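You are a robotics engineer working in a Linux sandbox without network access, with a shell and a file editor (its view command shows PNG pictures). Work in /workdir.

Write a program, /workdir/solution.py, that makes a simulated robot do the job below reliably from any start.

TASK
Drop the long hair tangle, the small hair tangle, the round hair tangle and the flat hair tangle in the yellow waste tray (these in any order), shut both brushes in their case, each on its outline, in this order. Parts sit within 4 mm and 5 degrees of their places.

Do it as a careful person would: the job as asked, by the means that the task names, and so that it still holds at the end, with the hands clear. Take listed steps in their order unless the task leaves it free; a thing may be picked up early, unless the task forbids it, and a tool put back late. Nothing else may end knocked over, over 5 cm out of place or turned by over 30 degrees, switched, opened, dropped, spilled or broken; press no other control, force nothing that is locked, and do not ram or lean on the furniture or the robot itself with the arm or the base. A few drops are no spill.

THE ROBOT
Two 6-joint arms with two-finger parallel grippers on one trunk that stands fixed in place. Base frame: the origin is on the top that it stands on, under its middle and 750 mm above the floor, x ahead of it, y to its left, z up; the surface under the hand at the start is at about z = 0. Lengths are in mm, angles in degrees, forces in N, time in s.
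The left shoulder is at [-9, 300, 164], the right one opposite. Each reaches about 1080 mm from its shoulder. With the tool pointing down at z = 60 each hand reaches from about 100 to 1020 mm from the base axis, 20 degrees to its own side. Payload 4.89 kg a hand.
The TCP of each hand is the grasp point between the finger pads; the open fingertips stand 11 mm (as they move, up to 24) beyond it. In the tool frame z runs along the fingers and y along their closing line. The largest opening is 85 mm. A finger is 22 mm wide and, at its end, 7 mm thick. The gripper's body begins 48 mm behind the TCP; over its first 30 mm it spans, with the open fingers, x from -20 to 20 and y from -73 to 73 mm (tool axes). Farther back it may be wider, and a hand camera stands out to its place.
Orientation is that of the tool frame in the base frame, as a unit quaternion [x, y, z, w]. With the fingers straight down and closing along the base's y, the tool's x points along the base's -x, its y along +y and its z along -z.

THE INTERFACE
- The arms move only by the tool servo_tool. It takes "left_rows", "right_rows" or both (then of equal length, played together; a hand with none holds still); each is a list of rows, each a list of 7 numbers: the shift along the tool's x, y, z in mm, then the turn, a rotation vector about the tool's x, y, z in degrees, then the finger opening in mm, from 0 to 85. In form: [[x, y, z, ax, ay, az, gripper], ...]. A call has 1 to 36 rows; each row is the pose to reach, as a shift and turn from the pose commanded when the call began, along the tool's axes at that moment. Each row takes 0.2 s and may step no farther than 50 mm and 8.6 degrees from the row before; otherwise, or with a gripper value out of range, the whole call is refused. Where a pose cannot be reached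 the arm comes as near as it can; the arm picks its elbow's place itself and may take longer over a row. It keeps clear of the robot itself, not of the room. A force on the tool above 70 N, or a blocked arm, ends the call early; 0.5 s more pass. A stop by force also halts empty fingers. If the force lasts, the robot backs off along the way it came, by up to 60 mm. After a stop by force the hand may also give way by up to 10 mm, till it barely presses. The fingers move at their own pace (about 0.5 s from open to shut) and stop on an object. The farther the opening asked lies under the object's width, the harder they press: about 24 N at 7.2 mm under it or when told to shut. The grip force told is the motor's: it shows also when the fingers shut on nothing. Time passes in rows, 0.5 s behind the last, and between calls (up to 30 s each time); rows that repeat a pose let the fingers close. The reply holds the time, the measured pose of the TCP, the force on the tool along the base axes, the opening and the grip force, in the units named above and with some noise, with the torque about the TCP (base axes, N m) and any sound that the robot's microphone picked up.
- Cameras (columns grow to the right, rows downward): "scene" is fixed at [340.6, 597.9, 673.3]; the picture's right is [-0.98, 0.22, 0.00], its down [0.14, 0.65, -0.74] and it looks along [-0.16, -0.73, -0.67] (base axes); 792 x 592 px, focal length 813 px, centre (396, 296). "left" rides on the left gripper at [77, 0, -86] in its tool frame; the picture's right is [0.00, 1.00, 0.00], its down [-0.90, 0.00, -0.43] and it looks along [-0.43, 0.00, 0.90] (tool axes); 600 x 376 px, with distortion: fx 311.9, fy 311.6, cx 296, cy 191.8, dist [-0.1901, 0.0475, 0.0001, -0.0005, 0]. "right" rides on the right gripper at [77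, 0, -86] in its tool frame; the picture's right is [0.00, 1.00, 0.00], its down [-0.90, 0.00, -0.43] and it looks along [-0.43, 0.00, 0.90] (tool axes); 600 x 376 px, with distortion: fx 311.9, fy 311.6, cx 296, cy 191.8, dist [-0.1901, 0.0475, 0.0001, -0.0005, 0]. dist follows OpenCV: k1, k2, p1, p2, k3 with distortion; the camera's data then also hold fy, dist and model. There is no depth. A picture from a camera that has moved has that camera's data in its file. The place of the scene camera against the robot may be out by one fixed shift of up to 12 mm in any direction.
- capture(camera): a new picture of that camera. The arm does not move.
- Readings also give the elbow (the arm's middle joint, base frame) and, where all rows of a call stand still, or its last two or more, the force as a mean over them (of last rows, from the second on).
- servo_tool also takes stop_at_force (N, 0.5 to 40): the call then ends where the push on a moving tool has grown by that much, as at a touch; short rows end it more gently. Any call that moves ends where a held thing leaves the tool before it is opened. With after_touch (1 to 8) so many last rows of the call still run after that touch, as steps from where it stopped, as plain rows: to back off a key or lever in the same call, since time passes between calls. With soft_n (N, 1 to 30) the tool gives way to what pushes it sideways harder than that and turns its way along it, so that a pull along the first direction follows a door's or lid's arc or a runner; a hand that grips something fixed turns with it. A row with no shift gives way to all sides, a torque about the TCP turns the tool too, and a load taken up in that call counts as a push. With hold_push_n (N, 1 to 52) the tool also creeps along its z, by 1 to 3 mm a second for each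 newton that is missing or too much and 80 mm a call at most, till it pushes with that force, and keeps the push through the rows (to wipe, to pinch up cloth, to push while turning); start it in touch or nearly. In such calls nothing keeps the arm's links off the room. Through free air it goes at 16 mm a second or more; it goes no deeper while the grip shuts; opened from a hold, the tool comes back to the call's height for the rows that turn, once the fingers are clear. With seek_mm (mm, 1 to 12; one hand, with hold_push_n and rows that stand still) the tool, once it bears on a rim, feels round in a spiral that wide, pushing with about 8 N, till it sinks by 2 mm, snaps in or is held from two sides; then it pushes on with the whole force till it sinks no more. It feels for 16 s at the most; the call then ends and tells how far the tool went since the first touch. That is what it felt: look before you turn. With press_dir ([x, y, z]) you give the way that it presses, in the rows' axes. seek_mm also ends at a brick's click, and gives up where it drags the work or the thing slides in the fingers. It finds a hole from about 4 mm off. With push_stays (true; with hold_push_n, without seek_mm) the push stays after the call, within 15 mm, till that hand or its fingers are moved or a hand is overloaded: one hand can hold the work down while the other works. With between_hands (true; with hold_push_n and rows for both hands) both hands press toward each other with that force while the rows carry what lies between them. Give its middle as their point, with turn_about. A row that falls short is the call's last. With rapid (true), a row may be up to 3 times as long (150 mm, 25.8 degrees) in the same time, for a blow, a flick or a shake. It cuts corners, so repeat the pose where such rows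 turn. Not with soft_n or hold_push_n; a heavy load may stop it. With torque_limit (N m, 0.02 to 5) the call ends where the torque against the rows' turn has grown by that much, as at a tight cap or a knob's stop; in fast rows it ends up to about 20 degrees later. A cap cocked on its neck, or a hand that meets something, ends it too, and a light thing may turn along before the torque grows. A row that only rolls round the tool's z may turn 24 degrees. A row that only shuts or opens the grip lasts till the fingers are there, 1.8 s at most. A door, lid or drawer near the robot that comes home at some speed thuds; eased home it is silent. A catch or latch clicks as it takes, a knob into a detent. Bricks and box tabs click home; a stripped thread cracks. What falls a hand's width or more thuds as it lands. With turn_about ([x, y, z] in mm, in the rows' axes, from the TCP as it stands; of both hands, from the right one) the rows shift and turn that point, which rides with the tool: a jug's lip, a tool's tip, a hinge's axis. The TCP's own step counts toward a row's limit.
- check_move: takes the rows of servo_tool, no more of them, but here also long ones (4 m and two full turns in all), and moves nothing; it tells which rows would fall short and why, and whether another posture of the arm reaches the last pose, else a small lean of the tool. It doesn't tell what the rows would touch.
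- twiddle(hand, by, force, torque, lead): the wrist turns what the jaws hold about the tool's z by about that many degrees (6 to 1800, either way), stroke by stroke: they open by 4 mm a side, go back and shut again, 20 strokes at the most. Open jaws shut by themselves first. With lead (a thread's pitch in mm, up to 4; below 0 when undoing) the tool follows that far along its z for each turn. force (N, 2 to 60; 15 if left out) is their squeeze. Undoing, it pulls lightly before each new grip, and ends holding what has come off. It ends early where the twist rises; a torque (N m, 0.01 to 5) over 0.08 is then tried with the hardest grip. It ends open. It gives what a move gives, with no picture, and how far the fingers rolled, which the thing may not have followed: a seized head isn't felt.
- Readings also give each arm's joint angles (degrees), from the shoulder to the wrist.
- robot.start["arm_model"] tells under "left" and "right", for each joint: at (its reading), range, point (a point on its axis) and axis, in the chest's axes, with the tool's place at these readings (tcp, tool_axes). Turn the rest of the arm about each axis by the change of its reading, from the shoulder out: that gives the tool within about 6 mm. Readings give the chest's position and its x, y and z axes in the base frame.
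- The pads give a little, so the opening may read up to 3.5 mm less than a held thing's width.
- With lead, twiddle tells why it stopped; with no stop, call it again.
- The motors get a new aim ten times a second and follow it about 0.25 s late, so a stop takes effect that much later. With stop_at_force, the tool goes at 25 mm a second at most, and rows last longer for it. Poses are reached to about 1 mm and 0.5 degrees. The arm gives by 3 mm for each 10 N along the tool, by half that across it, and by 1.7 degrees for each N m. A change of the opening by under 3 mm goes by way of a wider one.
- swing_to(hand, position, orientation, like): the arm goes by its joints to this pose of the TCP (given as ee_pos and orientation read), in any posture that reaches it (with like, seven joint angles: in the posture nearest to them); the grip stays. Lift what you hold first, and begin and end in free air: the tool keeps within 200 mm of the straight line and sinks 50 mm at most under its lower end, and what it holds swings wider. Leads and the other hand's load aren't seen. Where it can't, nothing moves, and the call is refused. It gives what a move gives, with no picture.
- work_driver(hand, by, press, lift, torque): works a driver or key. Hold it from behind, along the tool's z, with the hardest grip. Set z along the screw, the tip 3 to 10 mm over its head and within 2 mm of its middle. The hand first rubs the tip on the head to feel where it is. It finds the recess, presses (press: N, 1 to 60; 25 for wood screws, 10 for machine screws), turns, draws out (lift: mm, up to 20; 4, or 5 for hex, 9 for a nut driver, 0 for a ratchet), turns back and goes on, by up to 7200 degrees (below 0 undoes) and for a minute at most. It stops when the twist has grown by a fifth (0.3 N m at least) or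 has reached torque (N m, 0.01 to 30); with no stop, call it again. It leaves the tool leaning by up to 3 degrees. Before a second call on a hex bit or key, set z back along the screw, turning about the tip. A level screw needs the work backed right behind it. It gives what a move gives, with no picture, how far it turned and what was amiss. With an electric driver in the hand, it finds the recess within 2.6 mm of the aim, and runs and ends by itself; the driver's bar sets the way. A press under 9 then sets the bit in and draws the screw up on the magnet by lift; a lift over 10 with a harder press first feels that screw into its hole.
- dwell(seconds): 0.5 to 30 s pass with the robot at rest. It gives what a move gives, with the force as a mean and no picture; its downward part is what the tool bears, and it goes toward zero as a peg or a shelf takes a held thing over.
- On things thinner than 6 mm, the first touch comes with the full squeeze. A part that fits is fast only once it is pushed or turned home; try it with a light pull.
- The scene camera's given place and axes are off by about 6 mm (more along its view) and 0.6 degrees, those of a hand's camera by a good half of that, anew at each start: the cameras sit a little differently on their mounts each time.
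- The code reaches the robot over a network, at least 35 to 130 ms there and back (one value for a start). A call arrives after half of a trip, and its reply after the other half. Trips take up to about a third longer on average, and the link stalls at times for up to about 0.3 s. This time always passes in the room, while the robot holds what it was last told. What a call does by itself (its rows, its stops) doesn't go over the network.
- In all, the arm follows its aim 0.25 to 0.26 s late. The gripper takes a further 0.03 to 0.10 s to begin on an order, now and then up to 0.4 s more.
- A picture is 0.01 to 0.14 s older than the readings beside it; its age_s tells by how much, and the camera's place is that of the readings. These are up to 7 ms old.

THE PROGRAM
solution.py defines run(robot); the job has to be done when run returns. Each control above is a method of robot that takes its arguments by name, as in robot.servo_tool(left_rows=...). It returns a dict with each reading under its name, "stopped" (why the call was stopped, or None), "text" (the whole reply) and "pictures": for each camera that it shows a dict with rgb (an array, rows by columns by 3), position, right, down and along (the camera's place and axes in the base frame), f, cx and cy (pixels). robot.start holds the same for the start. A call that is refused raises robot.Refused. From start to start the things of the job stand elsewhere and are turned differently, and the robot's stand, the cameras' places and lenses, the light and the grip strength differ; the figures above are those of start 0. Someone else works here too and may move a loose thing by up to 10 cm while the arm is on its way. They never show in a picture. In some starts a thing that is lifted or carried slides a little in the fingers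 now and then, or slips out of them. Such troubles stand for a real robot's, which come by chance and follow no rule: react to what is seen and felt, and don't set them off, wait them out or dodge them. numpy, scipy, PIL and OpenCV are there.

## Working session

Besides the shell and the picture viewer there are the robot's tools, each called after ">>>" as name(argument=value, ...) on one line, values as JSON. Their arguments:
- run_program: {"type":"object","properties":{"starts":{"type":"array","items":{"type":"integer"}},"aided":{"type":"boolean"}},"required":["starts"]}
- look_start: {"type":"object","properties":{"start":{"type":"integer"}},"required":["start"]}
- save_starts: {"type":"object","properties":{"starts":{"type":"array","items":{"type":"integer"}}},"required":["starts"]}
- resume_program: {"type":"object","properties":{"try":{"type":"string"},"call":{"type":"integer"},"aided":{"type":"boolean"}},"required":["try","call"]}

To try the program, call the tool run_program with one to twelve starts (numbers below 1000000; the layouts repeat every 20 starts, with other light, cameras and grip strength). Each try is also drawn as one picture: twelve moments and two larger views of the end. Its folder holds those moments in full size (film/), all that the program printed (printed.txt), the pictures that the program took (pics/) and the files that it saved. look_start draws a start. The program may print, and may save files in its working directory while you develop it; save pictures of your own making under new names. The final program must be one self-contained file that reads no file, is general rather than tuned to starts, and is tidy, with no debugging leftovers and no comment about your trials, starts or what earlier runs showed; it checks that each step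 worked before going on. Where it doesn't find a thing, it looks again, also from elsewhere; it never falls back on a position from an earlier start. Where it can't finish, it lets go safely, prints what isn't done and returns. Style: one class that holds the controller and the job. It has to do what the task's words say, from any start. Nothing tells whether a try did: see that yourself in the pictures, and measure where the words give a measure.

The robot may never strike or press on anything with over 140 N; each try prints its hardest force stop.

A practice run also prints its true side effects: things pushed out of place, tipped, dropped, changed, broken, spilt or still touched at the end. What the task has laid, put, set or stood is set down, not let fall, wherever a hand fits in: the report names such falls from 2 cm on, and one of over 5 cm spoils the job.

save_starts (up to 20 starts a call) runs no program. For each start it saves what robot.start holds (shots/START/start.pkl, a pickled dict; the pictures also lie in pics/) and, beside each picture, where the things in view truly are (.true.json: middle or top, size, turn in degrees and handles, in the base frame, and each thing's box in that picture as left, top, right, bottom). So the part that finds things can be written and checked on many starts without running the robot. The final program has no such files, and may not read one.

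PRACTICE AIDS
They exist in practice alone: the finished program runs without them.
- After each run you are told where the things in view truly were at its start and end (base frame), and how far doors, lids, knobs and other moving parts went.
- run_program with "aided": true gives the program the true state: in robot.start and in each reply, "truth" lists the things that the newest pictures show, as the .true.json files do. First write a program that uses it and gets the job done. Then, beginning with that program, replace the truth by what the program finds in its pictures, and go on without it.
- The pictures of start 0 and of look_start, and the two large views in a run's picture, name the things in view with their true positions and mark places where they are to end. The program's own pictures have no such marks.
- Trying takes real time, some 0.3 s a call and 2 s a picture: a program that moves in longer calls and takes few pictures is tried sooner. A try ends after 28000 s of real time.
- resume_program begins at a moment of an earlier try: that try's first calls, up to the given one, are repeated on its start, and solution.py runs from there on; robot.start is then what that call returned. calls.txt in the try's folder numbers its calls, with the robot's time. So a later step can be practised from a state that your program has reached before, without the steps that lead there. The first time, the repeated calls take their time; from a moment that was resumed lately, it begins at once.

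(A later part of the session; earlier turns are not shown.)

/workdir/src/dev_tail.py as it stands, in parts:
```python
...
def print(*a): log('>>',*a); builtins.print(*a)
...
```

```bash
cd /workdir && sed -n 800,1150p solution.py
```

```text
        x, y, yaw = spot
        if name in self.things:
            turn = 180 if name == "tray" else 360
            yaw -= turn * np.round((yaw - self.things[name][2]) / turn)
        z = 0.0
        if name in BRUSHES and "case" in self.things:
            gaps = self.box_gap(self.place(spot, np.linspace(-85, 85, 11)), (*self.things["case"][:3], 79, 118, 100))
            z = CASE_FLOOR if gaps.max() < -18 else ASTRIDE * (gaps.min() < 0)
        return np.array([x, y, yaw, z, self.lid * (name == "case")], float)

    def calibrate(self, hand):
        """Measure how a hand's camera sits on its mount, from the outlines in the case seen from three sides."""
        case = self.things["case"]
        points = self.place(case, *np.array(list(itertools.product((-50, 0, 50), (-100, 20, 60, 105)))).T, CASE_FLOOR)
        views = [self.look(hand, points, height, yaws, slant=slant) for yaws, height, slant in
                 (((-80, -60), 200, (0, 0.3)), ((0,), 260, (-0.3, 0)), ((80, 60), 200, (0.3, -0.3)))]
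        pose, count, share = self.fit("outlines", views, case, (10, 10, 5, 0, 0), (16, 10, 6, 3, 2, 1.5, 1.5), calibrate=True)
        if count < 600 or share < 0.8:
            self.mount_error[hand] = np.zeros(6)
            raise Trouble(f"the outlines do not match the pictures of the {hand} camera")
        self.things["case"] = pose
        self.park(hand)

    def trials(self, name, view):
        """Poses at which a thing may be in a view, and their give: first where it was, then wherever its colours are."""
        known = self.things[name]
        yield known, (6, 6, 4, 0, 4 * (name == "case" and LID_AJAR < known[4] < LID_OPEN))
        for spot in self.search(name, [view], (*known[:2], 300, 300), 0.15) + [known[:3]]:
            guess = self.guess(name, spot)
            for turn in (0, -7, 7):
                yield guess + (0, 0, turn, 0, 0), (8, 8, 5, 0, 0)
            if name in BRUSHES and self.space_around(name, guess)[0].min() < 0:
                yield np.append(guess[:3], (12, 0)), (8, 8, 5, 10, 8)
            elif name == "case" and len(self.seats) == len(BRUSHES):
                poses = [np.append(guess[:4], angle) for angle in np.arange(0, LID_OPEN + 1, 4)]
                yield max(poses, key=lambda pose: self.agreement("lid", [view], pose, 6)[1]), (8, 8, 5, 0, 5)

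    def end_for_end(self, view, pose):
        """Whether a brush's pose has its head where the view shows the handle, which is the lighter end."""
        ends = self.place(pose, np.linspace((-85, 35), (-45, 95), 20)[..., None], np.linspace(-8, 8, 5), pose[3] + 14)
        handle, head = np.ma.masked_invalid(self.sample(view, ends)[..., 2]).mean((0, 2))
        return bool(handle < head)

    def locate(self, name, view):
        """Find a thing in a view, near where it was. Returns whether it was found."""
        best = (0.0, None)
        for guess, give in self.trials(name, view):
            pose, count, share = self.fit(name, [view], guess, give, (12, 8, 4, 3, 2.5))
            if name in BRUSHES and (abs(pose[4]) > 20 or self.end_for_end(view, pose)):
                continue
            share *= min(count / 80, 1) * (0.85 if give[3] else 1)
            best = max(best, (share, pose), key=lambda fit: fit[0])
            if share > 0.78:
                break
        if best[0] > 0.5:
            self.things[name] = best[1]
        return best[0] > 0.5

    def inspect(self, name, hand="right"):
        """Look at a thing from close above it; once more if it has moved, and from elsewhere if it is not found."""
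        shun = []
        for _ in range(4):
            spot = self.things[name]
            if name in BRUSHES:
                points, height = self.place(spot, np.linspace(-114, 122, 12), 0, spot[3] + np.linspace(10, 34, 12)), 205
            else:
                points = self.place(spot, *np.array(list(itertools.product((-65, 0, 65), (-100, -50, 0, 50, 100)))).T, 15)
                height = 330 if name == "case" and len(self.seats) == len(BRUSHES) else 240
            view = self.look(hand, points, height + 70 * len(shun), spot[2] + np.array([0, 90, 180, -90]), shun=shun)
            if not self.locate(name, view):
                shun.append(self.aim[hand][0])
            elif np.abs(self.things[name] - spot)[:3].max() < 20:
                return view
            if len(shun) == 2:
                break
        raise Trouble(f"lost sight of the {name}")

    def confirm(self, name, view):
        """Stop a step if a view shows a thing (or the case's lid) away from its place.

        A place is not doubted twice, since a close look has found the thing there again in between.
        """
        pose = self.things["case" if name == "lid" else name]
        count, share = self.agreement(name, [view], pose, 4.5)
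        if count >= 30 and share < 0.42 and all(np.abs(pose - doubted).max() > 3 for doubted in self.doubted):
            self.doubted.append(pose.copy())
            raise Trouble(f"the {name} is not where it was")

    # ------------------------------------------------------------------ carrying a brush

    def brush_frame(self, pose):
        """Origin and axes of a brush at a pose."""
        R = Rotation.from_euler("ZY", (pose[2], -pose[4]), degrees=True).as_matrix()
        return self.place(pose, NECK, 0, pose[3] + 7) - R @ (NECK, 0, 7), R

    def grip_pose(self, pose, flip, lean, along):
        """Tool pose with the fingertips on both sides of a brush at a pose."""
        (origin, axes), R = self.brush_frame(pose), self.attitude(flip, lean, 0)
        tips = np.array([along, 0, 1.8 + 11 * abs(np.sin(np.radians(lean)))])
        return origin + axes @ (tips - self.tip(GRIP_WIDTH[along]) * R[:, 2]), axes @ R

    def choose_grip(self, colour, goal, hands=HANDS, alongs=(NECK,)):
        """Hand, camera side, lean and place with which a brush can be both gripped and laid at goal, or None."""
        best = (-np.inf, None)
        for hand, flip, lean, along in itertools.product(hands, (0, 180), (0, 12, -12, 25, -25), alongs):
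            rooms = []
            for pose in (self.things[colour], goal):
                p, R = self.grip_pose(pose, flip, lean, along)
                touch = (colour, "counter", "case") if pose[3] > 2 else (colour, "counter")
                rooms.append(self.room(hand, p + np.linspace(0, 90, 3)[:, None] * UP, R, opening=GRIP_WIDTH[along] + 16,
                                       touch=touch, other=self.parked(hand)).min())
            score = min(*rooms, 22) - 0.2 * abs(lean) - 12 * (flip > 0) - (hand == "left") + self.rng.uniform(0, 5 * self.setbacks)
            if min(rooms) > 3 and score > best[0]:
                best = score, (hand, flip, lean, along)
        return best[1]

    def take_hold(self, colour, hand, *grip):
        """Shut a hand on a brush where it lies."""
        width, (p, R) = GRIP_WIDTH[grip[-1]], self.grip_pose(self.things[colour], *grip)
        self.travel(hand, p + 90 * UP, R, 70)
        view = self.snap(hand)
        pose, count, share = self.fit(colour, [view], self.things[colour], (3, 3, 2, 0, 0))
        if count > 100 and share > 0.6:
            self.things[colour] = pose
        self.confirm(colour, view)
        p, R = self.grip_pose(self.things[colour], *grip)
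        self.move(hand, p + 36 * UP, R, opening=width + 16)
        if self.move(hand, p, step=5, stop_at_force=6) and self.aim[hand][0][2] > p[2] + 3:
            # Only a brush that lies across the case's wall is gripped from the top of that wall.
            if self.things[colour][3] < CASE_FLOOR + 3:
                raise Trouble(f"the fingers met something above the {colour} brush")
            self.rise(hand, 2)
        if not width - 6 < self.grip(hand, 0) < width + 10:
            self.grip(hand, max(width, self.width(hand)) + 16)
            raise Trouble(f"missed the {colour} brush")
        origin, axes = self.brush_frame(self.things[colour])
        self.carried, self.picked_at = colour, (p, R)
        self.load[hand] = np.array([[*(origin + axes @ (a, 0, z) - p) @ R, r]
                                    for a, z, r in ((-95, 12, 16), (-55, 12, 16), (35, 18, 21), (65, 18, 21), (93, 18, 21))])

    def let_go(self, hand):
        """Open the fingers off a brush that lies on something, and lift the hand."""
        self.grip(hand, self.width(hand) + 12)
        self.carried, self.load[hand] = None, None
        self.rise(hand, 70)

    def landing_pose(self, hand, view, goal, grip):
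        """Tool pose that lays the carried brush at goal, allowing for how one view shows both it and the case below it."""
        (p, R), (now, axes) = self.grip_pose(goal, *grip), self.pose(hand)
        expected = goal + (*(now - p)[:2], Rotation.from_matrix(axes @ R.T).as_rotvec(degrees=True)[2], (now - p)[2], 0)
        pose, count, share = self.fit(self.carried, [view], expected, (3, 1, 0.7, 0, 0), (4, 3, 2.5))
        if grip[0] or count < 50 or share < 0.55 or np.abs(pose - expected).max() > 4:
            return p, R
        case, count, share = self.fit("case", [view], self.things["case"], (3, 3, 1, 0, 0), (4, 3, 2.5))
        if count > 100 and share > 0.55:
            goal = goal + (case - self.things["case"]) * (0.75, 0.75, 0, 0, 0)
        (origin, frame), (target, target_frame) = self.brush_frame(pose), self.brush_frame(goal)
        return target + target_frame @ frame.T @ (now - origin), target_frame @ frame.T @ axes

    def carry(self, colour, goal, choice):
        """Take a brush to a goal in the case or on the counter, and set it down there."""
        hand, *grip = choice
        self.take_hold(colour, *choice)
        self.things[colour] = goal
        self.rise(hand, 48, step=8)
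        p, R = self.grip_pose(goal, *grip)
        self.check_hold(hand)
        self.travel(hand, p + 46 * UP, R, step=28)
        if goal[3]:
            view = self.snap(hand)
            self.confirm("case", view)
            p, R = self.landing_pose(hand, view, goal, grip)
        self.move(hand, p + 32 * UP, R, step=6)
        self.move(hand, p - 4 * UP, step=3, stop_at_force=3)
        self.check_hold(hand)
        if goal[3] and self.pose(hand)[0][2] > p[2] + 9:
            raise Trouble(f"the {colour} brush does not go down into its place")
        self.let_go(hand)

    def lay_in(self, colour, outline):
        """Carry a brush to an outline, as the camera of the carrying hand finds it. Returns whether a hand had room for that."""
        choice = self.choose_grip(colour, self.outline_pose(outline))
        if not choice:
            return False
        self.inspect("case", choice[0])
        choice = self.choose_grip(colour, self.outline_pose(outline), choice[:1])
        if choice:
            self.carry(colour, self.outline_pose(outline), choice)
        return True

    def check_hold(self, hand):
        if self.width(hand) < 10:
            raise Trouble(f"the {self.carried} brush slipped from the fingers")

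    # ------------------------------------------------------------------ making room

    def space_around(self, colour, spot):
        """Distances of a brush at spot from each other thing, and the least one of fingers at its neck."""
        along = np.linspace(-100, 100, 21)
        brush, fingers = self.place(spot, along), self.place(spot, [NECK - 9, NECK + 9] * 2, [-25, -25, 25, 25])
        others = [box for name, box in self.obstacles() if name not in (colour, "counter")]
        gaps = np.array([self.box_gap(brush, box) for box in others] + [self.wall - brush[:, 0]])
        half_width = np.interp(along, [-70, -20, 0, 20], [18, 10, 10, 24])
        return (gaps - half_width).min(1), min(self.box_gap(fingers, box).min() for box in others)

    def hemmed_in(self, colour):
        brush, fingers = self.space_around(colour, self.things[colour])
        return self.things[colour][3] < 2 and (brush.min() < -1 or fingers < 8)

    def slide(self, colour, goal):
        """Grip a brush and slide it along the counter to a goal. Returns whether a hand had room for that."""
        choice = self.choose_grip(colour, goal, alongs=tuple(GRIP_WIDTH))
        if choice:
            self.take_hold(colour, *choice)
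            self.move(choice[0], self.grip_pose(goal, *choice[1:])[0], step=5, stop_at_force=8)
            self.things[colour] = goal
            self.let_go(choice[0])
        return bool(choice)

    def drag(self, name, goal):
        """Draw a brush or the case to a goal, with two fingertips pressed on it. Returns whether a hand had room for that."""
        *point, turn = (0, -24, LID_TOP if self.shut else CASE_FLOOR, 0) if name == "case" else (-48, 0, HANDLE_TOP, 90)
        start, end = (self.place(spot, *point) + self.tip(40) * UP for spot in (self.things[name], goal))
        for hand, R in itertools.product(HANDS[::-1], self.attitude(goal[2] + turn + np.array([0, 180]))):
            how = dict(opening=40, touch=(name, "counter"), other=self.parked(hand))
            if min(self.room(hand, start, R, **how), self.supposing(name, goal, lambda: self.room(hand, end, R, **how))) > 0:
                self.travel(hand, start + 70 * UP, R, 40)
                self.confirm(name, self.snap(hand))
                self.move(hand, start + 2 * UP, step=10, stop_at_force=6)
                self.play(hand, [self.aim[hand]] * 6 + self.line((start, R), (end, R), 5), hold_push_n=5)
                self.things[name] = goal
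                self.rise(hand, 70)
                return True
        return False

    def supposing(self, name, pose, plan):
        """What a plan comes to if a thing stood at another pose."""
        here, self.things[name] = self.things[name], pose
        outcome = plan()
        self.things[name] = here
        return outcome

    def liftable(self, colour):
        """Whether a hand can take a brush by its neck where it lies."""
        return not self.hemmed_in(colour) and self.choose_grip(colour, self.things[colour]) is not None

    def slide_clear(self, colour):
        """Slide a brush out from under the lid, or away from what keeps the hands from its neck. Returns whether it could."""
        here = self.things[colour]
        now, nearest, options = self.space_around(colour, here)[0], min(here[0] - 20, self.wall - 330), []
        for way, far in itertools.product(range(0, 360, 20), (30, 55, 80)):
            steps = [here + k * far * np.append(self.heading(way), (0, 0)) for k in (0.25, 0.5, 0.75, 1)]
            spaces = [self.space_around(colour, spot) for spot in steps]
            if all((brush >= np.minimum(now - 2, 5)).all() for brush, _ in spaces) and steps[-1][0] > nearest:
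                options.append((min(spaces[-1][0].min(), spaces[-1][1], 25) - 0.05 * far, steps[-1]))
        goals = [goal for _, goal in sorted(options, key=lambda option: -option[0])]
        goals = ([goal for goal in goals if self.supposing(colour, goal, lambda: self.liftable(colour))] or goals)[:12]
        return any(shift(colour, goal) for shift in (self.slide, self.drag) for goal in goals)

    def free_spots(self, colour):
        """Poses on the counter where a brush would lie clear of everything, the nearest first."""
        here, spots = self.things[colour], []
        for x, y, yaw in itertools.product(np.arange(self.wall - 330, self.wall - 90, 25), np.arange(-650, self.busy, 25),
                                           (0, 25, -25, -50, -80, 50)):
            if x + 100 * np.cos(np.radians(yaw)) < self.wall - 90 and self.space_around(colour, (x, y, yaw))[0].min() > 26:
                spots.append((np.hypot(x - here[0], y - here[1]) + abs(self.wrap(yaw - here[2])), (x, y, yaw, 0, 0)))
        return [np.array(spot, float) for _, spot in sorted(spots)]

    def lay_elsewhere(self, colour, suits):
        """Lay a brush on the nearest free place that suits the next step. Returns whether there was one."""
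        for spot in self.free_spots(colour):
            choice = self.choose_grip(colour, spot)
            if choice and self.supposing(colour, spot, suits):
                self.carry(colour, spot, choice)
                return True
        return False

    def set_aside(self, colour):
        """Get a brush out of the other one's way: it waits in the case, on the other's outline. Returns whether it could be moved."""
        if colour in self.seats or self.things[colour][3] > 2:
            return False
        self.inspect(colour)
        return self.lay_in(colour, OTHER[colour]) if self.liftable(colour) else self.slide_clear(colour)

    def relocate(self, colour, suits):
        """Make one move toward getting a brush to a place that suits the next step."""
        moved = self.lay_elsewhere(colour, suits) if self.liftable(colour) else self.slide_clear(colour)
        if not moved and not self.set_aside(OTHER[colour]):
            raise Trouble(f"found no better place for the {colour} brush")

    def shift_case(self, suits):
        """Draw the case over free counter to the nearest place that suits the next step."""
        def space(spot):
            points = self.place(spot, *np.meshgrid(np.linspace(-243 if self.lid > 120 else -100, 80, 9), np.linspace(-118, 118, 7)))
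            return min((self.wall - points[..., 0]).min(), np.linalg.norm(points, axis=-1).min() - MAST[0, 3],
                       *(self.box_gap(points, box).min() for name, box in self.obstacles() if name not in ("case", "counter")))

        here = self.things["case"]
        for far, way in itertools.product((25, 50, 90, 130), (0, 45, -45, 90, -90, 135, -135, 180)):
            shift = far * np.append(self.heading(here[2] + way), (0, 0))
            free = min(space(here + shift / 2), space(here + shift)) >= min(space(here), 10)
            if free and self.supposing("case", here + shift, suits) and self.drag("case", here + shift):
                self.case_shift += shift
                return
        raise Trouble("found no better place for the case")

    def put_back_case(self):
        """Draw the shut case back to where it stood before it was shifted."""
        if np.linalg.norm(self.case_shift) > 30:
            self.inspect("case")
            if not self.drag("case", self.things["case"] - self.case_shift):
                raise Trouble("no hand can draw the case back")
        self.case_shift[:] = 0

    # ------------------------------------------------------------------ the hair

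    def pinch_pose(self, point, yaw):
        """Tool pose with the shut fingertips at a point."""
        return point + self.tip(0) * UP, self.attitude(yaw)

    def hold_pose(self, spot, along, lean, toward):
        """Tool pose in which the lower edge of the shut fingertips bears on the handle of a brush at spot."""
        R = self.attitude(toward + 180, lean, toward)
        return self.place(spot, along, 0, HANDLE_TOP) - self.tip(0) * R[..., 2] + 11 * R[..., 0], R

    def plan_pluck(self, colour, along, need=10.0):
        """How the left hand holds a brush down and how the right one is turned to pinch at along, or None."""
        spot, touch = self.things[colour], (colour, "counter")
        holds = np.array(list(itertools.product((-80, -64, -48), (18, 30, 42), range(-180, 180, 15))), float)
        p, R = self.hold_pose(spot, *holds.T)
        room = np.minimum(self.room("left", p, R, opening=0, touch=touch, other=False),
                          self.room("left", p + 60 * UP, R, opening=0, other=False))
        fits = room > need
        if spot[3] > 2 or not fits.any():
            return None
        holds, room = holds[fits], room[fits]
        left = [self.body("left", self.joints("left", p[fits] + rise * UP, R[fits])[0], 0) for rise in (0, 60)]
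        awkward = 0.12 * holds[:, 1] + 6 * np.abs(np.cos(np.radians(holds[:, 2] - spot[2]))) + 0.08 * np.abs(holds[:, 0] + 64)
        awkward += self.rng.uniform(0, 6 * self.setbacks, len(holds))
        best = (-np.inf, None)
        for turn in (0, 180, 18, -18, 162, -162):
            p, R = self.pinch_pose(self.place(spot, along, 0, BRISTLE_TOP), spot[2] + turn)
            p = p + np.linspace(0, DRAW, 3)[:, None] * UP
            own = self.room("right", p, R, opening=50, touch=touch, other=False).min()
            right, radii = self.body("right", self.joints("right", p, R)[0], 50)
            apart = np.min([self.gap(*left[0], balls, radii) for balls in right]
                           + [self.gap(*left[1], balls, radii) for balls in right[1:]], axis=0)
            score = np.minimum(np.minimum(apart, own), 32) + np.minimum(room, 16) - awkward - 4 * (turn % 180 != 0)
            score[np.minimum(apart, own) < need] = -np.inf
            if score.max() > best[0]:
                best = score.max(), (holds[score.argmax()], turn)
```

```bash
cd /workdir && sed -n 1150,1510p solution.py
```

```text
                best = score.max(), (holds[score.argmax()], turn)
        return best[1]

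    def hold_down(self, colour, hold):
        """Press the handle of a brush onto the counter with the left hand, while the right camera watches the brush."""
        p, R = self.hold_pose(self.things[colour], *hold)
        self.travel("left", p + 60 * UP, R, 0, keep_off=8)
        self.confirm(colour, self.snap("right"))
        self.move("left", p + 5 * UP, R, step=12)
        self.play("left", [(p + 5 * UP, R)] * 8, hold_push_n=12, press_dir=[float(v) for v in -UP @ R], push_stays=True)
        if abs(self.pose("left")[0][2] - p[2]) > 4:
            raise Trouble(f"the left hand did not come to rest on the handle of the {colour} brush")

    def pinch(self, p, R, draw):
        """Pinch hair with the right hand at a pose, or on what it meets above that, and draw it up."""
        if self.move("right", p + 14 * UP, R, opening=50, stop_at_force=8) or self.move("right", p, step=5, stop_at_force=8):
            self.rise("right", 3)
        self.pinched_at.append(p)
        if self.grip("right", 0) > 5:
            self.grip("right", 50)
            raise Trouble("the fingers shut on something thicker than hair")
        self.pinching, self.picked_at = True, (p, R)
        self.rise("right", 40, step=4)
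        self.rise("right", p[2] + draw - self.aim["right"][0][2], step=8)

    def worth_pinching(self, point):
        """What still looks like hair after several pinches is left alone."""
        return sum(np.linalg.norm((point - spot)[:2]) < 12 for spot in self.pinched_at) < 4

    def hair_to_pluck(self, colour):
        """Look at a brush, and return where along it there are tangles to pluck."""
        alongs = self.hair_on(colour, self.inspect(colour))
        return [along for along in alongs if self.worth_pinching(self.place(self.things[colour], along))]

    def pluck(self, colour, along):
        """Pull one tangle off a brush."""
        (hold, turn), spot = self.plan_pluck(colour, along), self.things[colour]
        p, R = self.pinch_pose(self.place(spot, along, 0, BRISTLE_TOP - 0.5), spot[2] + turn)
        self.travel("right", p + 75 * UP, R, 50)
        self.hold_down(colour, hold)
        if np.linalg.norm(self.aim["right"][0] - p) > 85:
            self.travel("right", p + 75 * UP, R, 50, make_way=False)
        self.pinch(p, R, DRAW)
        self.rise("left", 50)
        self.park("left")

    def drop_pose(self):
        """Tool pose with the fingertips low over the next bare point of the tray's floor."""
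        options, point = [], self.place(self.things["tray"], *DROP_POINTS[self.binned % TANGLES], 20)
        for turn, lean, toward in itertools.product((0, 180, 90, -90), (0, 15, 30), range(0, 360, 45)):
            R = self.attitude(self.things["tray"][2] + turn, lean, toward)
            p = point - self.tip(0) * R[:, 2]
            room = self.room("right", p + np.array([[0], [110]]) * UP, R, opening=26, touch=("tray", "counter")).min()
            effort = np.abs(self.joints("right", p, R)[0] - self.angles("right")).max()
            options.append((min(room, 12) - 0.2 * lean - effort, room, p, R))
        _, room, p, R = max(options, key=lambda option: option[0])
        if room < 0:
            raise Trouble("the right hand cannot reach into the tray")
        return p, R

    def view_of_tray(self):
        """A view in which the tray has been found: from where the right hand is, or else from a better place."""
        view = self.snap("right")
        return view if self.locate("tray", view) else self.inspect("tray")

    def landed(self, view):
        """Whether a view of the tray shows hair that was not there before; that is then noted."""
        hair = self.hair_in_tray(view)
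        if (hair & ~self.hair_seen).sum() < 60:
            return False
        self.hair_seen = self.hair_seen | ndimage.maximum_filter(hair, 9)
        return True

    def discard(self):
        """Let go of the pinched tangle in the tray, and see whether it lies there."""
        for _ in range(4):
            p, R = self.drop_pose()
            self.travel("right", p + 110 * UP, R, step=28)
            self.view_of_tray()
            p, R = self.drop_pose()
            if np.linalg.norm(self.aim["right"][0] - p - 110 * UP) < 15:
                break
        self.travel("right", p + 60 * UP, R, step=28)
        if self.move("right", p, step=8, stop_at_force=8) and self.aim["right"][0][2] > p[2] + 8:
            raise Trouble("the fingers met something above the tray")
        self.grip("right", 26)
        self.pinching = False
        # A tangle springs back and may cling to the fingers, so they open wider once they are above the rim.
        self.rise("right", 35)
        self.grip("right", 60)
        self.rise("right", 75, step=20)
        if self.landed(self.view_of_tray()) or self.landed(self.inspect("tray")):
            self.binned += 1

    def clean(self, colour):
        """Take the tangles off a brush to the tray, one by one."""
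        for _ in range(10):
            if self.pinching:
                self.discard()
            hair = self.hair_to_pluck(colour)
            if not hair:
                return
            if not self.hemmed_in(colour) and all(self.plan_pluck(colour, along) for along in hair):
                self.pluck(colour, hair[-1])
            else:
                self.relocate(colour, lambda: all(self.plan_pluck(colour, along, 15) for along in hair))
        raise Trouble(f"there is still hair on the {colour} brush")

    def loose_tangle(self):
        """Search the counter for a dropped tangle, and make sure of it from straight above. Returns where it is, or None."""
        def around(near, height, reach):
            points = near + np.array(list(itertools.product((-reach, 0, reach), (-reach, 0, reach), (0,))))
            view = self.look("right", points, height, (0, 90, -90, 180))
            return filter(self.worth_pinching, self.loose_hair(view, near, reach))

        for y, depth in itertools.product(np.arange(self.things["tray"][1], 60, 190), (300, 130)):
            for point in around(np.array([self.wall - depth, y, 0]), 300, 135):
                for tangle in around(point, 180, 25):
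                    return tangle
        return None

    def pick_up_tangle(self, point):
        """Pinch a tangle that lies loose at a point, the fingers turned to where they have room."""
        under = [name for name, box in self.obstacles() if self.box_gap(point, box) < 0] + ["counter"]
        point = np.array([*point[:2], 0.5 + HANDLE_TOP * any(colour in under for colour in BRUSHES)])
        poses = [self.pinch_pose(point + aside * self.heading(yaw), yaw) + (aside,) for yaw in range(0, 360, 20) for aside in (0, 6, -6)]
        p, R, _ = max(poses, key=lambda pose: min(self.room("right", *pose[:2], opening=50, touch=under), 12) - 0.5 * abs(pose[2])
                      + self.rng.uniform(0, 2))
        self.travel("right", p + 75 * UP, R, 50)
        self.pinch(p, R, 75)

    def gather(self):
        """Pick up tangles that have dropped on their way to the tray; a brush that one lies against is laid elsewhere."""
        def apart(colour):
            return min(self.box_gap(point, box) for name, box in self.obstacles() if name == colour)

        for _ in range(10):
            if self.pinching:
                self.discard()
            point = self.loose_tangle() if self.binned < TANGLES else None
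            if point is None:
                return
            colour = min(BRUSHES, key=apart)
            if apart(colour) < 14 and self.hair_to_pluck(colour):
                self.clean(colour)
            elif not -6 < apart(colour) < 14:
                self.pick_up_tangle(point)
            else:
                self.relocate(colour, lambda: apart(colour) > 45)

    def clear_hair(self):
        """Bring all tangles to the tray. One that drops may land on a brush, so those are looked at again after a search."""
        for _ in range(3):
            before = self.binned
            for colour in BRUSHES:
                self.attempt(self.clean, colour)
            with contextlib.suppress(Trouble):
                self.attempt(self.gather)
            if self.binned >= TANGLES or self.binned == before:
                return

    # ------------------------------------------------------------------ stowing

    def measure_seat(self, colour, view):
        """Pose of a brush in the case; where it seems off its outline, the mean from this view and one of the whole case."""
        self.locate("case", view)
        seat = self.relative(self.things[colour], self.things["case"])
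        if np.hypot(seat[0] - OUTLINE_SIDE[colour], seat[1]) > 2.2 and self.locate(colour, self.inspect("case")):
            return (seat + self.relative(self.things[colour], self.things["case"])) / 2
        return seat

    def stow(self, colour):
        """Lay a brush on its outline, and again if it is not well on it; a brush that was laid again may use more of the 4 mm."""
        if colour in self.seats:
            del self.seats[colour]
            self.things[colour] = self.outline_pose(colour)
        slack = 2.6
        for _ in range(7):
            if self.lying_on(colour) == OTHER[colour]:
                self.stow(OTHER[colour])
            view = self.inspect(colour)
            if self.lying_on(colour):
                seat = self.measure_seat(colour, view)
                across, along, yaw, z, tilt = seat - (OUTLINE_SIDE[colour], 0, 90, CASE_FLOOR, 0)
                if np.hypot(along, across) < slack and abs(yaw) < 3 and z < 3 and abs(tilt) < 3:
                    self.seats[colour] = seat
                    del self.things[colour]
                    return
                slack = min(slack + 0.4, 3.8)
            if self.hemmed_in(colour) or not self.lay_in(colour, colour):
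                self.relocate(colour, lambda: self.choose_grip(colour, self.outline_pose(colour)))
        raise Trouble(f"the {colour} brush does not lie on its outline")

    # ------------------------------------------------------------------ the lid

    def tab_pose(self, angle, lean, flip, corner):
        """Tool pose that has the lid's tab in one corner of the fingertips, so that they clear the lid's wall.

        The fingers lean to point toward the latch side; corner is 1 for the one on the latch side, else -1.
        """
        case, a = self.things["case"], np.radians(angle)
        tab = self.place(case, HINGE + TAB_REACH * np.cos(a) - TAB_RISE * np.sin(a), 0,
                         HINGE_Z + TAB_REACH * np.sin(a) + TAB_RISE * np.cos(a))
        R = self.attitude(case[2] + 180, lean, case[2])
        p = tab - (self.tip(TAB_WIDTH) - 4.2) * R[..., 2] - corner * 7.0 * R[..., 0]
        return p, R * ([-1, -1, 1] if flip else [1, 1, 1])

    def plan_swing(self, hand, flip, corner, angles):
        """Cost and leans of the swing through these lid angles that leaves room and lets the tab turn least in the fingers."""
        leans = np.arange(-56.0, 38, 2)
        p, R = self.tab_pose(*np.meshgrid(angles, leans, indexing="ij"), flip, corner)
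        how = dict(opening=56, touch=("case", "counter"), other=self.parked(hand))
        room = np.array([self.room(hand, *poses, **how) for poses in zip(p, R)])
        for k in (0, -1):
            room[k] = np.minimum(room[k], self.room(hand, p[k] - 50 * R[k, ..., 2], R[k], **how))
        slant, (least, most) = 90 + leans - angles[:, None], {1: (-120, -10), -1: (14, 84)}[corner]
        cost = np.where((room > 4) & (slant >= least) & (slant <= most), 0.2 * np.maximum(16 - room, 0), np.inf)
        cost += 0.02 * np.maximum(np.abs(leans) - 36, 0)
        q, turn = self.joints(hand, p, R)[0], leans[:, None] - leans
        total, came_from = cost[0] + 0.5 * np.abs(q[0] - self.angles(hand)).max(1), []
        for k in range(1, len(angles)):
            smooth = (np.abs(turn) <= 4) & (np.abs(q[k][:, None] - q[k - 1]).max(-1) < 0.25)
            options = total + np.where(smooth, 0.05 * (turn - angles[k] + angles[k - 1]) ** 2, np.inf)
            came_from.append(options.argmin(1))
            total = options.min(1) + cost[k]
        path = [total.argmin()]
        for choice in came_from[::-1]:
            path.append(choice[path[-1]])
        return total.min() + self.rng.uniform(0, 3 * self.setbacks), ndimage.uniform_filter1d(leans[path[::-1]], 3, mode="nearest")

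    def choose_swing(self, corner, ends):
        """Lid angles, leans, hand and camera side of a swing to the first of these ends that a hand can follow, or None."""
        for end in ends:
            angles = np.linspace(self.lid, end, 32)
            plans = [(*self.plan_swing(*way, corner, angles), *way) for way in itertools.product(HANDS, (False, True))]
            cost, *plan = min(plans, key=lambda plan: plan[0])
            if np.isfinite(cost):
                return angles, *plan
        return None

    def swing_lid(self, corner, ends):
        """Pinch the lid's tab lightly and lead it to the first of these angles that a hand can follow."""
        choice = self.choose_swing(corner, ends)
        if not choice:
            return self.shift_case(lambda: self.choose_swing(corner, ends))
        angles, leans, hand, flip = choice
        self.park(OTHER[hand])
        p, R = self.tab_pose(self.lid, leans[0], flip, corner)
        self.travel(hand, p - 50 * R[:, 2], R, 58)
        self.confirm("lid", self.snap(hand))
        self.move(hand, p - 14 * R[:, 2], R)
        self.move(hand, p, step=4, stop_at_force=5)
        caught = self.grip(hand, TAB_WIDTH - 3) > TAB_WIDTH - 1.8
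        if caught:
            self.clicked = False
            self.play(hand, zip(*self.tab_pose(angles, leans, flip, corner)))
            self.things["case"][4] = LID_UPRIGHT if corner > 0 else 0
        self.grip(hand, 56)
        self.move(hand, self.aim[hand][0] - 50 * self.aim[hand][1][:, 2])
        if not caught:
            raise Trouble("missed the tab of the lid")

    def press_lid(self):
        """Press the lowered lid into its latch with a fingertip. Returns whether it went all the way down."""
        options, point = [], self.place(self.things["case"], 55, 0, LID_TOP)
        for hand, yaw, lean, toward in itertools.product(HANDS, range(0, 360, 45), (0, 20), range(0, 360, 90)):
            R = self.attitude(yaw, lean, toward)
            p = point + (11 * abs(R[2, 0]) + 7 * abs(R[2, 1])) * UP - self.tip(0) * R[:, 2]
            room = self.room(hand, p + np.array([[0], [60]]) * UP, R, opening=0, touch=("case",), other=self.parked(hand)).min()
            options.append((min(room, 15) - 0.2 * lean, hand, p, R))
        _, hand, p, R = max(options, key=lambda option: option[0])
        self.travel(hand, p + 60 * UP, R, 0)
        self.move(hand, p + 20 * UP)
        self.move(hand, p - 9 * UP, step=2, stop_at_force=20)
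        down = self.pose(hand)[0][2] < p[2] + 1.5
        self.rise(hand, 60)
        return down

    def shut_lid(self):
        """Stand the lid up, lead it down from the other side, and make sure of the latch."""
        for _ in range(6):
            self.inspect("case")
            if self.lid > LID_UPRIGHT + 12:
                self.swing_lid(1, [LID_UPRIGHT])
            elif self.lid > LID_AJAR:
                self.swing_lid(-1, [end for end in (0, 12, 25, 40) if end < self.lid])
            elif self.clicked or self.press_lid() or self.clicked:
                return
        raise Trouble("the lid does not latch")

    # ------------------------------------------------------------------ the job

    def back_off(self):
        """Put a carried brush back where it was taken from, and lift both hands off the work."""
        for hand in HANDS:
            if self.load[hand] is not None:
                if self.width(hand) > 10:
                    p, R = self.picked_at
                    if self.aim[hand][0][2] < p[2] + 44:
                        self.rise(hand, p[2] + 48 - self.aim[hand][0][2], step=8)
                    self.travel(hand, p + 48 * UP, R, step=28)
                    self.move(hand, p - 6 * UP, step=4, stop_at_force=3)
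                self.let_go(hand)
        for hand in HANDS[::-1]:
            if self.aim[hand][0][2] < 110:
                self.rise(hand, 50)

    def put_back_hair(self):
        """Let go of a tangle that could not be taken to the tray, just above where it was pinched."""
        if self.pinching:
            p, R = self.picked_at
            self.travel("right", p + 25 * UP, R, step=28)
            self.grip("right", 60)
            self.pinching = False
            self.rise("right", 60)

    def attempt(self, step, *arguments, tries=5):
        """Do a step; after a setback, back off, find all things anew and begin it again."""
        for self.setbacks in range(tries):
            try:
                if self.setbacks:
                    self.back_off()
                    self.survey()
                return step(*arguments)
            except Trouble as trouble:
                print(f"Setback: {trouble}.")
        raise Trouble("too many setbacks")

    def undone(self):
        """The parts of the job that are not known to be done."""
        parts = [f"{TANGLES - self.binned} of the tangles were not seen to land in the tray"] * (self.binned < TANGLES)
        parts += [f"the {colour} brush is not on its outline" for colour in BRUSHES if colour not in self.seats]
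        return parts + ["the case is not shut"] * (not self.shut) + ["the case is not back in its place"] * bool(self.case_shift.any())

    def run(self):
        """The whole job: look, clear the hair, stow the brushes, shut the lid, and report."""
        try:
            self.attempt(self.survey, tries=2)
            for hand in HANDS:
                self.attempt(self.calibrate, hand)
            self.clear_hair()
            # The first brush is looked at once more, as it may have been nudged while the second was laid.
            for colour in BRUSHES + BRUSHES[:1]:
                self.attempt(self.stow, colour)
            self.attempt(self.shut_lid)
            self.shut = True
            self.attempt(self.put_back_case, tries=3)
        except Exception as error:  # Whatever went wrong, the hands still let go and clear off.
            print(f"Giving up: {error}.")
        for step in (self.back_off, self.put_back_hair, lambda: self.park("left"), lambda: self.park("right")):
            try:
                step()
            except Trouble as trouble:
                print(f"Could not clear the hands: {trouble}.")
        print("Not done: " + "; ".join(self.undone()) + "." if self.undone() else "The job is done.")


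def run(robot):
    BrushJob(robot).run()
```

```bash
cd /workdir && sed -i 's/if (hair & ~self.hair_seen).sum() < 60:/if (hair \& ~self.hair_seen).sum() < 50:/' src/60_job.py && sh mkfinal.sh && grep -n "hair_seen" solution.py && python3 - <<'E'
import ast,re
s=open('solution.py').read()
t=ast.parse(s)
names=[n.name for n in ast.walk(t) if isinstance(n,ast.FunctionDef)]
for n in names:
    if len(re.findall(r'\b'+n+r'\b',s))<2: print('unused',n)
for n in t.body:
    if isinstance(n,ast.Assign):
        for x in ast.walk(n.targets[0]):
            if isinstance(x,ast.Name) and len(re.findall(r'\b'+x.id+r'\b',s))<2: print('unused const',x.id)
E
cp solution.py final_d.py; rm -rf src_v7; cp -r src src_v7
```

```text
80:        self.pinched_at, self.doubted, self.hair_seen, self.case_shift = [], [], np.False_, np.zeros(5)
1218:        if (hair & ~self.hair_seen).sum() < 50:
1220:        self.hair_seen = self.hair_seen | ndimage.maximum_filter(hair, 9)
unused __init__
```

>>> run_program(starts=[72010,72011,72012,72013,72014,72015,72016,72017,72018,72019])

```text
start 72010: the program ran to its end; ended at 440 s after 189 calls; force stops 0; side effects: none; picture: runs/049_start72010/film.png
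truly, at the start (base frame, mm): long hair tangle middle [345.0, -254.0, 32.0]; waste tray top [344.0, -394.0, 4.0], turned -90.0 degrees; small hair tangle middle [388.0, -252.0, 32.0]; round hair tangle middle [441.0, -117.0, 32.0]; flat hair tangle middle [402.0, -113.0, 32.0]; brush case middle [330.0, 135.0, 12.0], turned 149.0 degrees; mint hairbrush middle [362.0, -105.0, 14.0], turned -9.0 degrees; pink hairbrush middle [302.0, -266.0, 14.0], turned 9.0 degrees; brush case lid middle [471.0, 51.0, 15.0], turned to 176.0 degrees (shut 0.0, open 176.0); yellow waste tray middle [344.0, -394.0, 18.0], turned -90.0 degrees
truly, at the end (base frame, mm): long hair tangle middle [305.0, -414.0, 9.0]; small hair tangle middle [382.0, -358.0, 8.0]; round hair tangle middle [377.0, -415.0, 9.0]; flat hair tangle middle [310.0, -374.0, 8.0]; brush case middle [328.0, 138.0, 12.0], turned 150.0 degrees; brush case lid middle [327.0, 139.0, 39.0], turned to -0.0 degrees (shut 0.0, open 176.0)
truly, parts that move: brush case lid turns from 0 (shut) to 176 (open) degrees: 176 at the start, -0 to 176 on the way, -0 at the end
The job is done.

start 72011: the program ran to its end; ended at 467 s after 201 calls; force stops 0; side effects: none; picture: runs/049_start72011/film.png
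truly, at the start (base frame, mm): long hair tangle middle [460.0, -567.0, 32.0]; waste tray top [452.0, -696.0, 4.0], turned -88.0 degrees; small hair tangle middle [503.0, -570.0, 32.0]; round hair tangle middle [369.0, -424.0, 32.0]; flat hair tangle middle [330.0, -429.0, 32.0]; brush case middle [327.0, -188.0, 12.0], turned -147.0 degrees; mint hairbrush middle [289.0, -429.0, 14.0], turned 3.0 degrees; pink hairbrush middle [416.0, -574.0, 14.0], turned 3.0 degrees; brush case lid middle [463.0, -98.0, 15.0], turned to 176.0 degrees (shut 0.0, open 176.0); old toothbrush middle [260.0, 65.0, 8.0], turned -10.0 degrees; brush-cleaning rake middle [251.0, 130.0, 7.0], turned 10.0 degrees; lilac hairbrush middle [306.0, 210.0, 14.0], turned 3.0 degrees; yellow waste tray middle [452.0, -696.0, 18.0], turned -88.0 degrees; plastic cup middle [405.0, 300.0, 50.0], turned -90.0 degrees
truly, at the end (base frame, mm): long hair tangle middle [419.0, -718.0, 9.0]; waste tray top [452.0, -696.0, 4.0], turned -88.0 degrees; small hair tangle middle [485.0, -662.0, 8.0]; round hair tangle middle [486.0, -723.0, 9.0]; flat hair tangle middle [419.0, -675.0, 8.0]; brush case middle [321.0, -192.0, 12.0], turned -146.0 degrees; spray bottle trigger middle [403.0, 545.0, 225.0], turned to -0.0 degrees (shut 0.0, open 20.0); plastic cup middle [405.0, 300.0, 50.0], turned -90.0 degrees; yellow waste tray middle [452.0, -696.0, 18.0], turned -88.0 degrees; spray bottle middle [440.0, 545.0, 135.0], turned 0.0 degrees; hair dryer middle [467.0, 412.0, 35.0], turned -90.0 degrees; lilac hairbrush middle [306.0, 210.0, 14.0], turned 3.0 degrees; sponge middle [250.0, 300.0, 16.0]
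truly, parts that move: brush case lid turns from 0 (shut) to 176 (open) degrees: 176 at the start, -0 to 176 on the way, -0 at the end; spray bottle trigger turns from 0 (shut) to 20 (open) degrees: -0 at the start, -0 to -0 on the way, -0 at the end; hair dryer switch slides from 0 (shut) to 24 (open) mm: -0 at the start, -0 to -0 on the way, -0 at the end; top right table drawer slides from 0 (shut) to 344 (open) mm: 0 at the start, 0 to 0 on the way, 0 at the end
The job is done.

start 72012: the program ran to its end; ended at 424 s after 183 calls; force stops 0; side effects: none; picture: runs/049_start72012/film.png
truly, at the start (base frame, mm): long hair tangle middle [419.0, -553.0, 32.0]; waste tray top [451.0, -706.0, 4.0], turned -102.0 degrees; small hair tangle middle [462.0, -554.0, 32.0]; round hair tangle middle [504.0, -419.0, 32.0]; flat hair tangle middle [467.0, -432.0, 32.0]; brush case middle [413.0, -225.0, 12.0], turned -65.0 degrees; mint hairbrush middle [427.0, -440.0, 14.0], turned 15.0 degrees; pink hairbrush middle [375.0, -563.0, 14.0], turned 6.0 degrees; brush case lid middle [343.0, -76.0, 15.0], turned to 176.0 degrees (shut 0.0, open 176.0); yellow waste tray middle [451.0, -706.0, 18.0], turned -102.0 degrees; plastic cup middle [405.0, 300.0, 50.0], turned -90.0 degrees
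truly, at the end (base frame, mm): long hair tangle middle [416.0, -718.0, 9.0]; waste tray top [451.0, -706.0, 4.0], turned -102.0 degrees; small hair tangle middle [496.0, -682.0, 8.0]; round hair tangle middle [480.0, -737.0, 9.0]; flat hair tangle middle [423.0, -674.0, 8.0]; brush case middle [415.0, -226.0, 12.0], turned -65.0 degrees; plastic cup middle [405.0, 300.0, 50.0], turned -90.0 degrees; yellow waste tray middle [451.0, -706.0, 18.0], turned -102.0 degrees; spray bottle middle [440.0, 545.0, 135.0], turned 0.0 degrees; hair dryer middle [467.0, 412.0, 35.0], turned -90.0 degrees; lilac hairbrush middle [306.0, 210.0, 14.0], turned 3.0 degrees; sponge middle [250.0, 300.0, 16.0]
truly, parts that move: brush case lid turns from 0 (shut) to 176 (open) degrees: 176 at the start, -0 to 176 on the way, -0 at the end; hair dryer switch slides from 0 (shut) to 24 (open) mm: -0 at the start, -0 to -0 on the way, -0 at the end
The job is done.

start 72013: the program ran to its end; ended at 463 s after 196 calls; force stops 0; side effects: none; picture: runs/049_start72013/film.png
truly, at the start (base frame, mm): long hair tangle middle [450.0, -498.0, 32.0]; waste tray top [434.0, -694.0, 4.0], turned -117.0 degrees; small hair tangle middle [491.0, -487.0, 32.0]; round hair tangle middle [371.0, -331.0, 32.0]; flat hair tangle middle [334.0, -347.0, 32.0]; brush case middle [319.0, -119.0, 12.0], turned 51.0 degrees; mint hairbrush middle [296.0, -359.0, 14.0], turned 19.0 degrees; pink hairbrush middle [411.0, -520.0, 14.0], turned 22.0 degrees; yellow waste tray middle [434.0, -694.0, 18.0], turned -117.0 degrees; old toothbrush middle [260.0, 115.0, 8.0], turned -10.0 degrees; brush case lid middle [215.0, -246.0, 15.0], turned to 176.0 degrees (shut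 0.0, open 176.0); brush-cleaning rake middle [251.0, 180.0, 7.0], turned 10.0 degrees
truly, at the end (base frame, mm): long hair tangle middle [396.0, -697.0, 9.0]; waste tray top [434.0, -694.0, 4.0], turned -117.0 degrees; small hair tangle middle [471.0, -691.0, 8.0]; round hair tangle middle [461.0, -733.0, 12.0]; flat hair tangle middle [412.0, -662.0, 8.0]; brush case middle [323.0, -114.0, 12.0], turned 52.0 degrees; plastic cup middle [405.0, 350.0, 50.0], turned -90.0 degrees; yellow waste tray middle [434.0, -694.0, 18.0], turned -117.0 degrees; lilac hairbrush middle [306.0, 260.0, 14.0], turned 3.0 degrees; sponge middle [250.0, 350.0, 16.0]; hair dryer middle [467.0, 462.0, 35.0], turned -90.0 degrees; spray bottle middle [440.0, 595.0, 135.0], turned 0.0 degrees
truly, parts that move: brush case lid turns from 0 (shut) to 176 (open) degrees: 176 at the start, -0 to 176 on the way, -0 at the end; hair dryer switch slides from 0 (shut) to 24 (open) mm: -0 at the start, -0 to -0 on the way, -0 at the end
The job is done.

start 72014: the program ran to its end; ended at 426 s after 185 calls; force stops 0; side effects: none; picture: runs/049_start72014/film.png
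truly, at the start (base frame, mm): long hair tangle middle [434.0, -544.0, 32.0]; waste tray top [455.0, -714.0, 4.0], turned -65.0 degrees; small hair tangle middle [476.0, -550.0, 32.0]; round hair tangle middle [525.0, -473.0, 32.0]; flat hair tangle middle [485.0, -476.0, 32.0]; brush case middle [402.0, -254.0, 12.0], turned -30.0 degrees; mint hairbrush middle [445.0, -474.0, 14.0], turned 0.0 degrees; pink hairbrush middle [389.0, -549.0, 14.0], turned 0.0 degrees; yellow waste tray middle [455.0, -714.0, 18.0], turned -65.0 degrees; brush case lid middle [261.0, -172.0, 15.0], turned to 176.0 degrees (shut 0.0, open 176.0)
truly, at the end (base frame, mm): long hair tangle middle [431.0, -745.0, 9.0]; waste tray top [455.0, -714.0, 4.0], turned -65.0 degrees; small hair tangle middle [479.0, -663.0, 8.0]; round hair tangle middle [500.0, -714.0, 13.0]; flat hair tangle middle [416.0, -711.0, 8.0]; brush case middle [407.0, -252.0, 12.0], turned -30.0 degrees; yellow waste tray middle [455.0, -714.0, 18.0], turned -65.0 degrees
truly, parts that move: brush case lid turns from 0 (shut) to 176 (open) degrees: 176 at the start, -0 to 176 on the way, -0 at the end; hair dryer switch slides from 0 (shut) to 24 (open) mm: -0 at the start, -0 to -0 on the way, -0 at the end
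The job is done.

start 72015: the program ran to its end; ended at 414 s after 184 calls; force stops 0; side effects: none; picture: runs/049_start72015/film.png
truly, at the start (base frame, mm): long hair tangle middle [363.0, -292.0, 32.0]; waste tray top [440.0, -483.0, 4.0], turned -80.0 degrees; small hair tangle middle [405.0, -294.0, 32.0]; round hair tangle middle [557.0, -186.0, 32.0]; flat hair tangle middle [517.0, -188.0, 32.0]; brush case middle [360.0, 36.0, 12.0], turned -6.0 degrees; mint hairbrush middle [477.0, -185.0, 14.0], turned -2.0 degrees; pink hairbrush middle [319.0, -301.0, 14.0], turned 5.0 degrees; yellow waste tray middle [440.0, -483.0, 18.0], turned -80.0 degrees; brush case lid middle [197.0, 54.0, 15.0], turned to 176.0 degrees (shut 0.0, open 176.0)
truly, at the end (base frame, mm): long hair tangle middle [411.0, -505.0, 9.0]; waste tray top [440.0, -483.0, 4.0], turned -80.0 degrees; small hair tangle middle [471.0, -454.0, 8.0]; round hair tangle middle [474.0, -503.0, 9.0]; flat hair tangle middle [403.0, -467.0, 8.0]; brush case middle [362.0, 35.0, 12.0], turned -6.0 degrees; old toothbrush middle [260.0, 315.0, 8.0], turned -10.0 degrees; lilac hairbrush middle [306.0, 460.0, 14.0], turned 3.0 degrees; brush-cleaning rake middle [251.0, 380.0, 7.0], turned 10.0 degrees
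truly, parts that move: brush case lid turns from 0 (shut) to 176 (open) degrees: 176 at the start, -0 to 176 on the way, -0 at the end
The job is done.

start 72016: the program ran to its end; ended at 428 s after 185 calls; force stops 0; side effects: none; picture: runs/049_start72016/film.png
truly, at the start (base frame, mm): long hair tangle middle [456.0, -470.0, 32.0]; waste tray top [435.0, -629.0, 4.0], turned -102.0 degrees; small hair tangle middle [499.0, -472.0, 32.0]; round hair tangle middle [418.0, -362.0, 32.0]; flat hair tangle middle [380.0, -372.0, 32.0]; brush case middle [384.0, -175.0, 12.0], turned -83.0 degrees; mint hairbrush middle [340.0, -377.0, 14.0], turned 10.0 degrees; pink hairbrush middle [412.0, -478.0, 14.0], turned 4.0 degrees; brush case lid middle [364.0, -12.0, 15.0], turned to 176.0 degrees (shut 0.0, open 176.0); yellow waste tray middle [435.0, -629.0, 18.0], turned -102.0 degrees
truly, at the end (base frame, mm): long hair tangle middle [401.0, -642.0, 9.0]; waste tray top [435.0, -629.0, 4.0], turned -102.0 degrees; small hair tangle middle [473.0, -616.0, 8.0]; round hair tangle middle [474.0, -661.0, 12.0]; flat hair tangle middle [406.0, -604.0, 8.0]; brush case middle [384.0, -182.0, 12.0], turned -82.0 degrees; plastic cup middle [405.0, 400.0, 50.0], turned -90.0 degrees; yellow waste tray middle [435.0, -629.0, 18.0], turned -102.0 degrees; lilac hairbrush middle [306.0, 310.0, 14.0], turned 3.0 degrees
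truly, parts that move: brush case lid turns from 0 (shut) to 176 (open) degrees: 176 at the start, -0 to 176 on the way, -0 at the end; spray bottle trigger turns from 0 (shut) to 20 (open) degrees: -0 at the start, -0 to -0 on the way, -0 at the end
The job is done.

start 72017: the program ran to its end; ended at 478 s after 210 calls; force stops 0; side effects: none; picture: runs/049_start72017/film.png
truly, at the start (base frame, mm): long hair tangle middle [405.0, -569.0, 32.0]; waste tray top [361.0, -701.0, 4.0], turned -103.0 degrees; small hair tangle middle [446.0, -580.0, 32.0]; round hair tangle middle [339.0, -483.0, 32.0]; flat hair tangle middle [299.0, -484.0, 32.0]; brush case middle [398.0, -296.0, 12.0], turned -110.0 degrees; mint hairbrush middle [259.0, -481.0, 14.0], turned -1.0 degrees; pink hairbrush middle [360.0, -568.0, 14.0], turned -7.0 degrees; brush case lid middle [455.0, -143.0, 15.0], turned to 176.0 degrees (shut 0.0, open 176.0); old toothbrush middle [260.0, 65.0, 8.0], turned -10.0 degrees; yellow waste tray middle [361.0, -701.0, 18.0], turned -103.0 degrees; brush-cleaning rake middle [251.0, 130.0, 7.0], turned 10.0 degrees; lilac hairbrush middle [306.0, 210.0, 14.0], turned 3.0 degrees; plastic cup middle [405.0, 300.0, 50.0], turned -90.0 degrees
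truly, at the end (base frame, mm): long hair tangle middle [326.0, -716.0, 9.0]; waste tray top [361.0, -701.0, 4.0], turned -103.0 degrees; small hair tangle middle [393.0, -689.0, 8.0]; round hair tangle middle [390.0, -733.0, 9.0]; flat hair tangle middle [329.0, -678.0, 8.0]; brush case middle [397.0, -301.0, 12.0], turned -110.0 degrees; mint hairbrush middle [409.0, -269.0, 19.0], turned -20.0 degrees; pink hairbrush middle [386.0, -333.0, 19.0], turned -20.0 degrees; yellow waste tray middle [361.0, -701.0, 18.0], turned -103.0 degrees; plastic cup middle [405.0, 300.0, 50.0], turned -90.0 degrees; hair dryer switch middle [438.0, 446.0, 44.0], slid to -0.0 (shut 0.0, open 24.0); spray bottle middle [440.0, 545.0, 135.0], turned 0.0 degrees; hair dryer middle [467.0, 412.0, 35.0], turned -90.0 degrees; lilac hairbrush middle [306.0, 210.0, 14.0], turned 3.0 degrees; sponge middle [250.0, 300.0, 16.0]
truly, parts that move: brush case lid turns from 0 (shut) to 176 (open) degrees: 176 at the start, 0 to 176 on the way, -0 at the end; hair dryer switch slides from 0 (shut) to 24 (open) mm: -0 at the start, -0 to -0 on the way, -0 at the end; top right table drawer slides from 0 (shut) to 344 (open) mm: 0 at the start, 0 to 0 on the way, 0 at the end
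Setback: the lid is not where it was.
The job is done.

start 72018: the program ran to its end; ended at 418 s after 185 calls; force stops 0; side effects: none; picture: runs/049_start72018/film.png
truly, at the start (base frame, mm): long hair tangle middle [456.0, -363.0, 32.0]; waste tray top [487.0, -509.0, 4.0], turned -83.0 degrees; small hair tangle middle [499.0, -363.0, 32.0]; round hair tangle middle [299.0, -226.0, 32.0]; flat hair tangle middle [260.0, -220.0, 32.0]; brush case middle [465.0, -81.0, 12.0], turned -13.0 degrees; mint hairbrush middle [221.0, -210.0, 14.0], turned -13.0 degrees; pink hairbrush middle [412.0, -373.0, 14.0], turned 7.0 degrees; brush case lid middle [305.0, -45.0, 15.0], turned to 176.0 degrees (shut 0.0, open 176.0); yellow waste tray middle [487.0, -509.0, 18.0], turned -83.0 degrees
truly, at the end (base frame, mm): long hair tangle middle [454.0, -532.0, 9.0]; waste tray top [487.0, -509.0, 4.0], turned -83.0 degrees; small hair tangle middle [524.0, -501.0, 8.0]; round hair tangle middle [522.0, -530.0, 9.0]; flat hair tangle middle [453.0, -490.0, 8.0]; brush case middle [473.0, -85.0, 12.0], turned -12.0 degrees; plastic cup middle [405.0, 500.0, 50.0], turned -90.0 degrees; lilac hairbrush middle [306.0, 410.0, 14.0], turned 3.0 degrees; brush-cleaning rake middle [251.0, 330.0, 7.0], turned 10.0 degrees; old toothbrush middle [260.0, 265.0, 8.0], turned -10.0 degrees
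truly, parts that move: brush case lid turns from 0 (shut) to 176 (open) degrees: 176 at the start, -0 to 176 on the way, -0 at the end; top right table drawer slides from 0 (shut) to 344 (open) mm: 0 at the start, 0 to 0 on the way, 0 at the end
The job is done.

start 72019: the program ran to its end; ended at 405 s after 182 calls; force stops 0; side effects: none; picture: runs/049_start72019/film.png
truly, at the start (base frame, mm): long hair tangle middle [443.0, -337.0, 32.0]; waste tray top [416.0, -509.0, 4.0], turned -115.0 degrees; small hair tangle middle [485.0, -345.0, 32.0]; round hair tangle middle [522.0, -257.0, 32.0]; flat hair tangle middle [482.0, -257.0, 32.0]; brush case middle [356.0, -63.0, 12.0], turned -113.0 degrees; mint hairbrush middle [442.0, -251.0, 14.0], turned -5.0 degrees; pink hairbrush middle [398.0, -339.0, 14.0], turned -3.0 degrees; yellow waste tray middle [416.0, -509.0, 18.0], turned -115.0 degrees; brush case lid middle [421.0, 87.0, 15.0], turned to 176.0 degrees (shut 0.0, open 176.0)
truly, at the end (base frame, mm): long hair tangle middle [381.0, -513.0, 9.0]; waste tray top [416.0, -509.0, 4.0], turned -115.0 degrees; small hair tangle middle [468.0, -491.0, 8.0]; round hair tangle middle [443.0, -548.0, 12.0]; flat hair tangle middle [412.0, -481.0, 8.0]; brush case middle [359.0, -68.0, 12.0], turned -113.0 degrees; yellow waste tray middle [416.0, -509.0, 18.0], turned -115.0 degrees; brush-cleaning rake middle [251.0, 330.0, 7.0], turned 10.0 degrees; old toothbrush middle [260.0, 265.0, 8.0], turned -10.0 degrees
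truly, parts that move: brush case lid turns from 0 (shut) to 176 (open) degrees: 176 at the start, -0 to 176 on the way, -0 at the end
The job is done.
```

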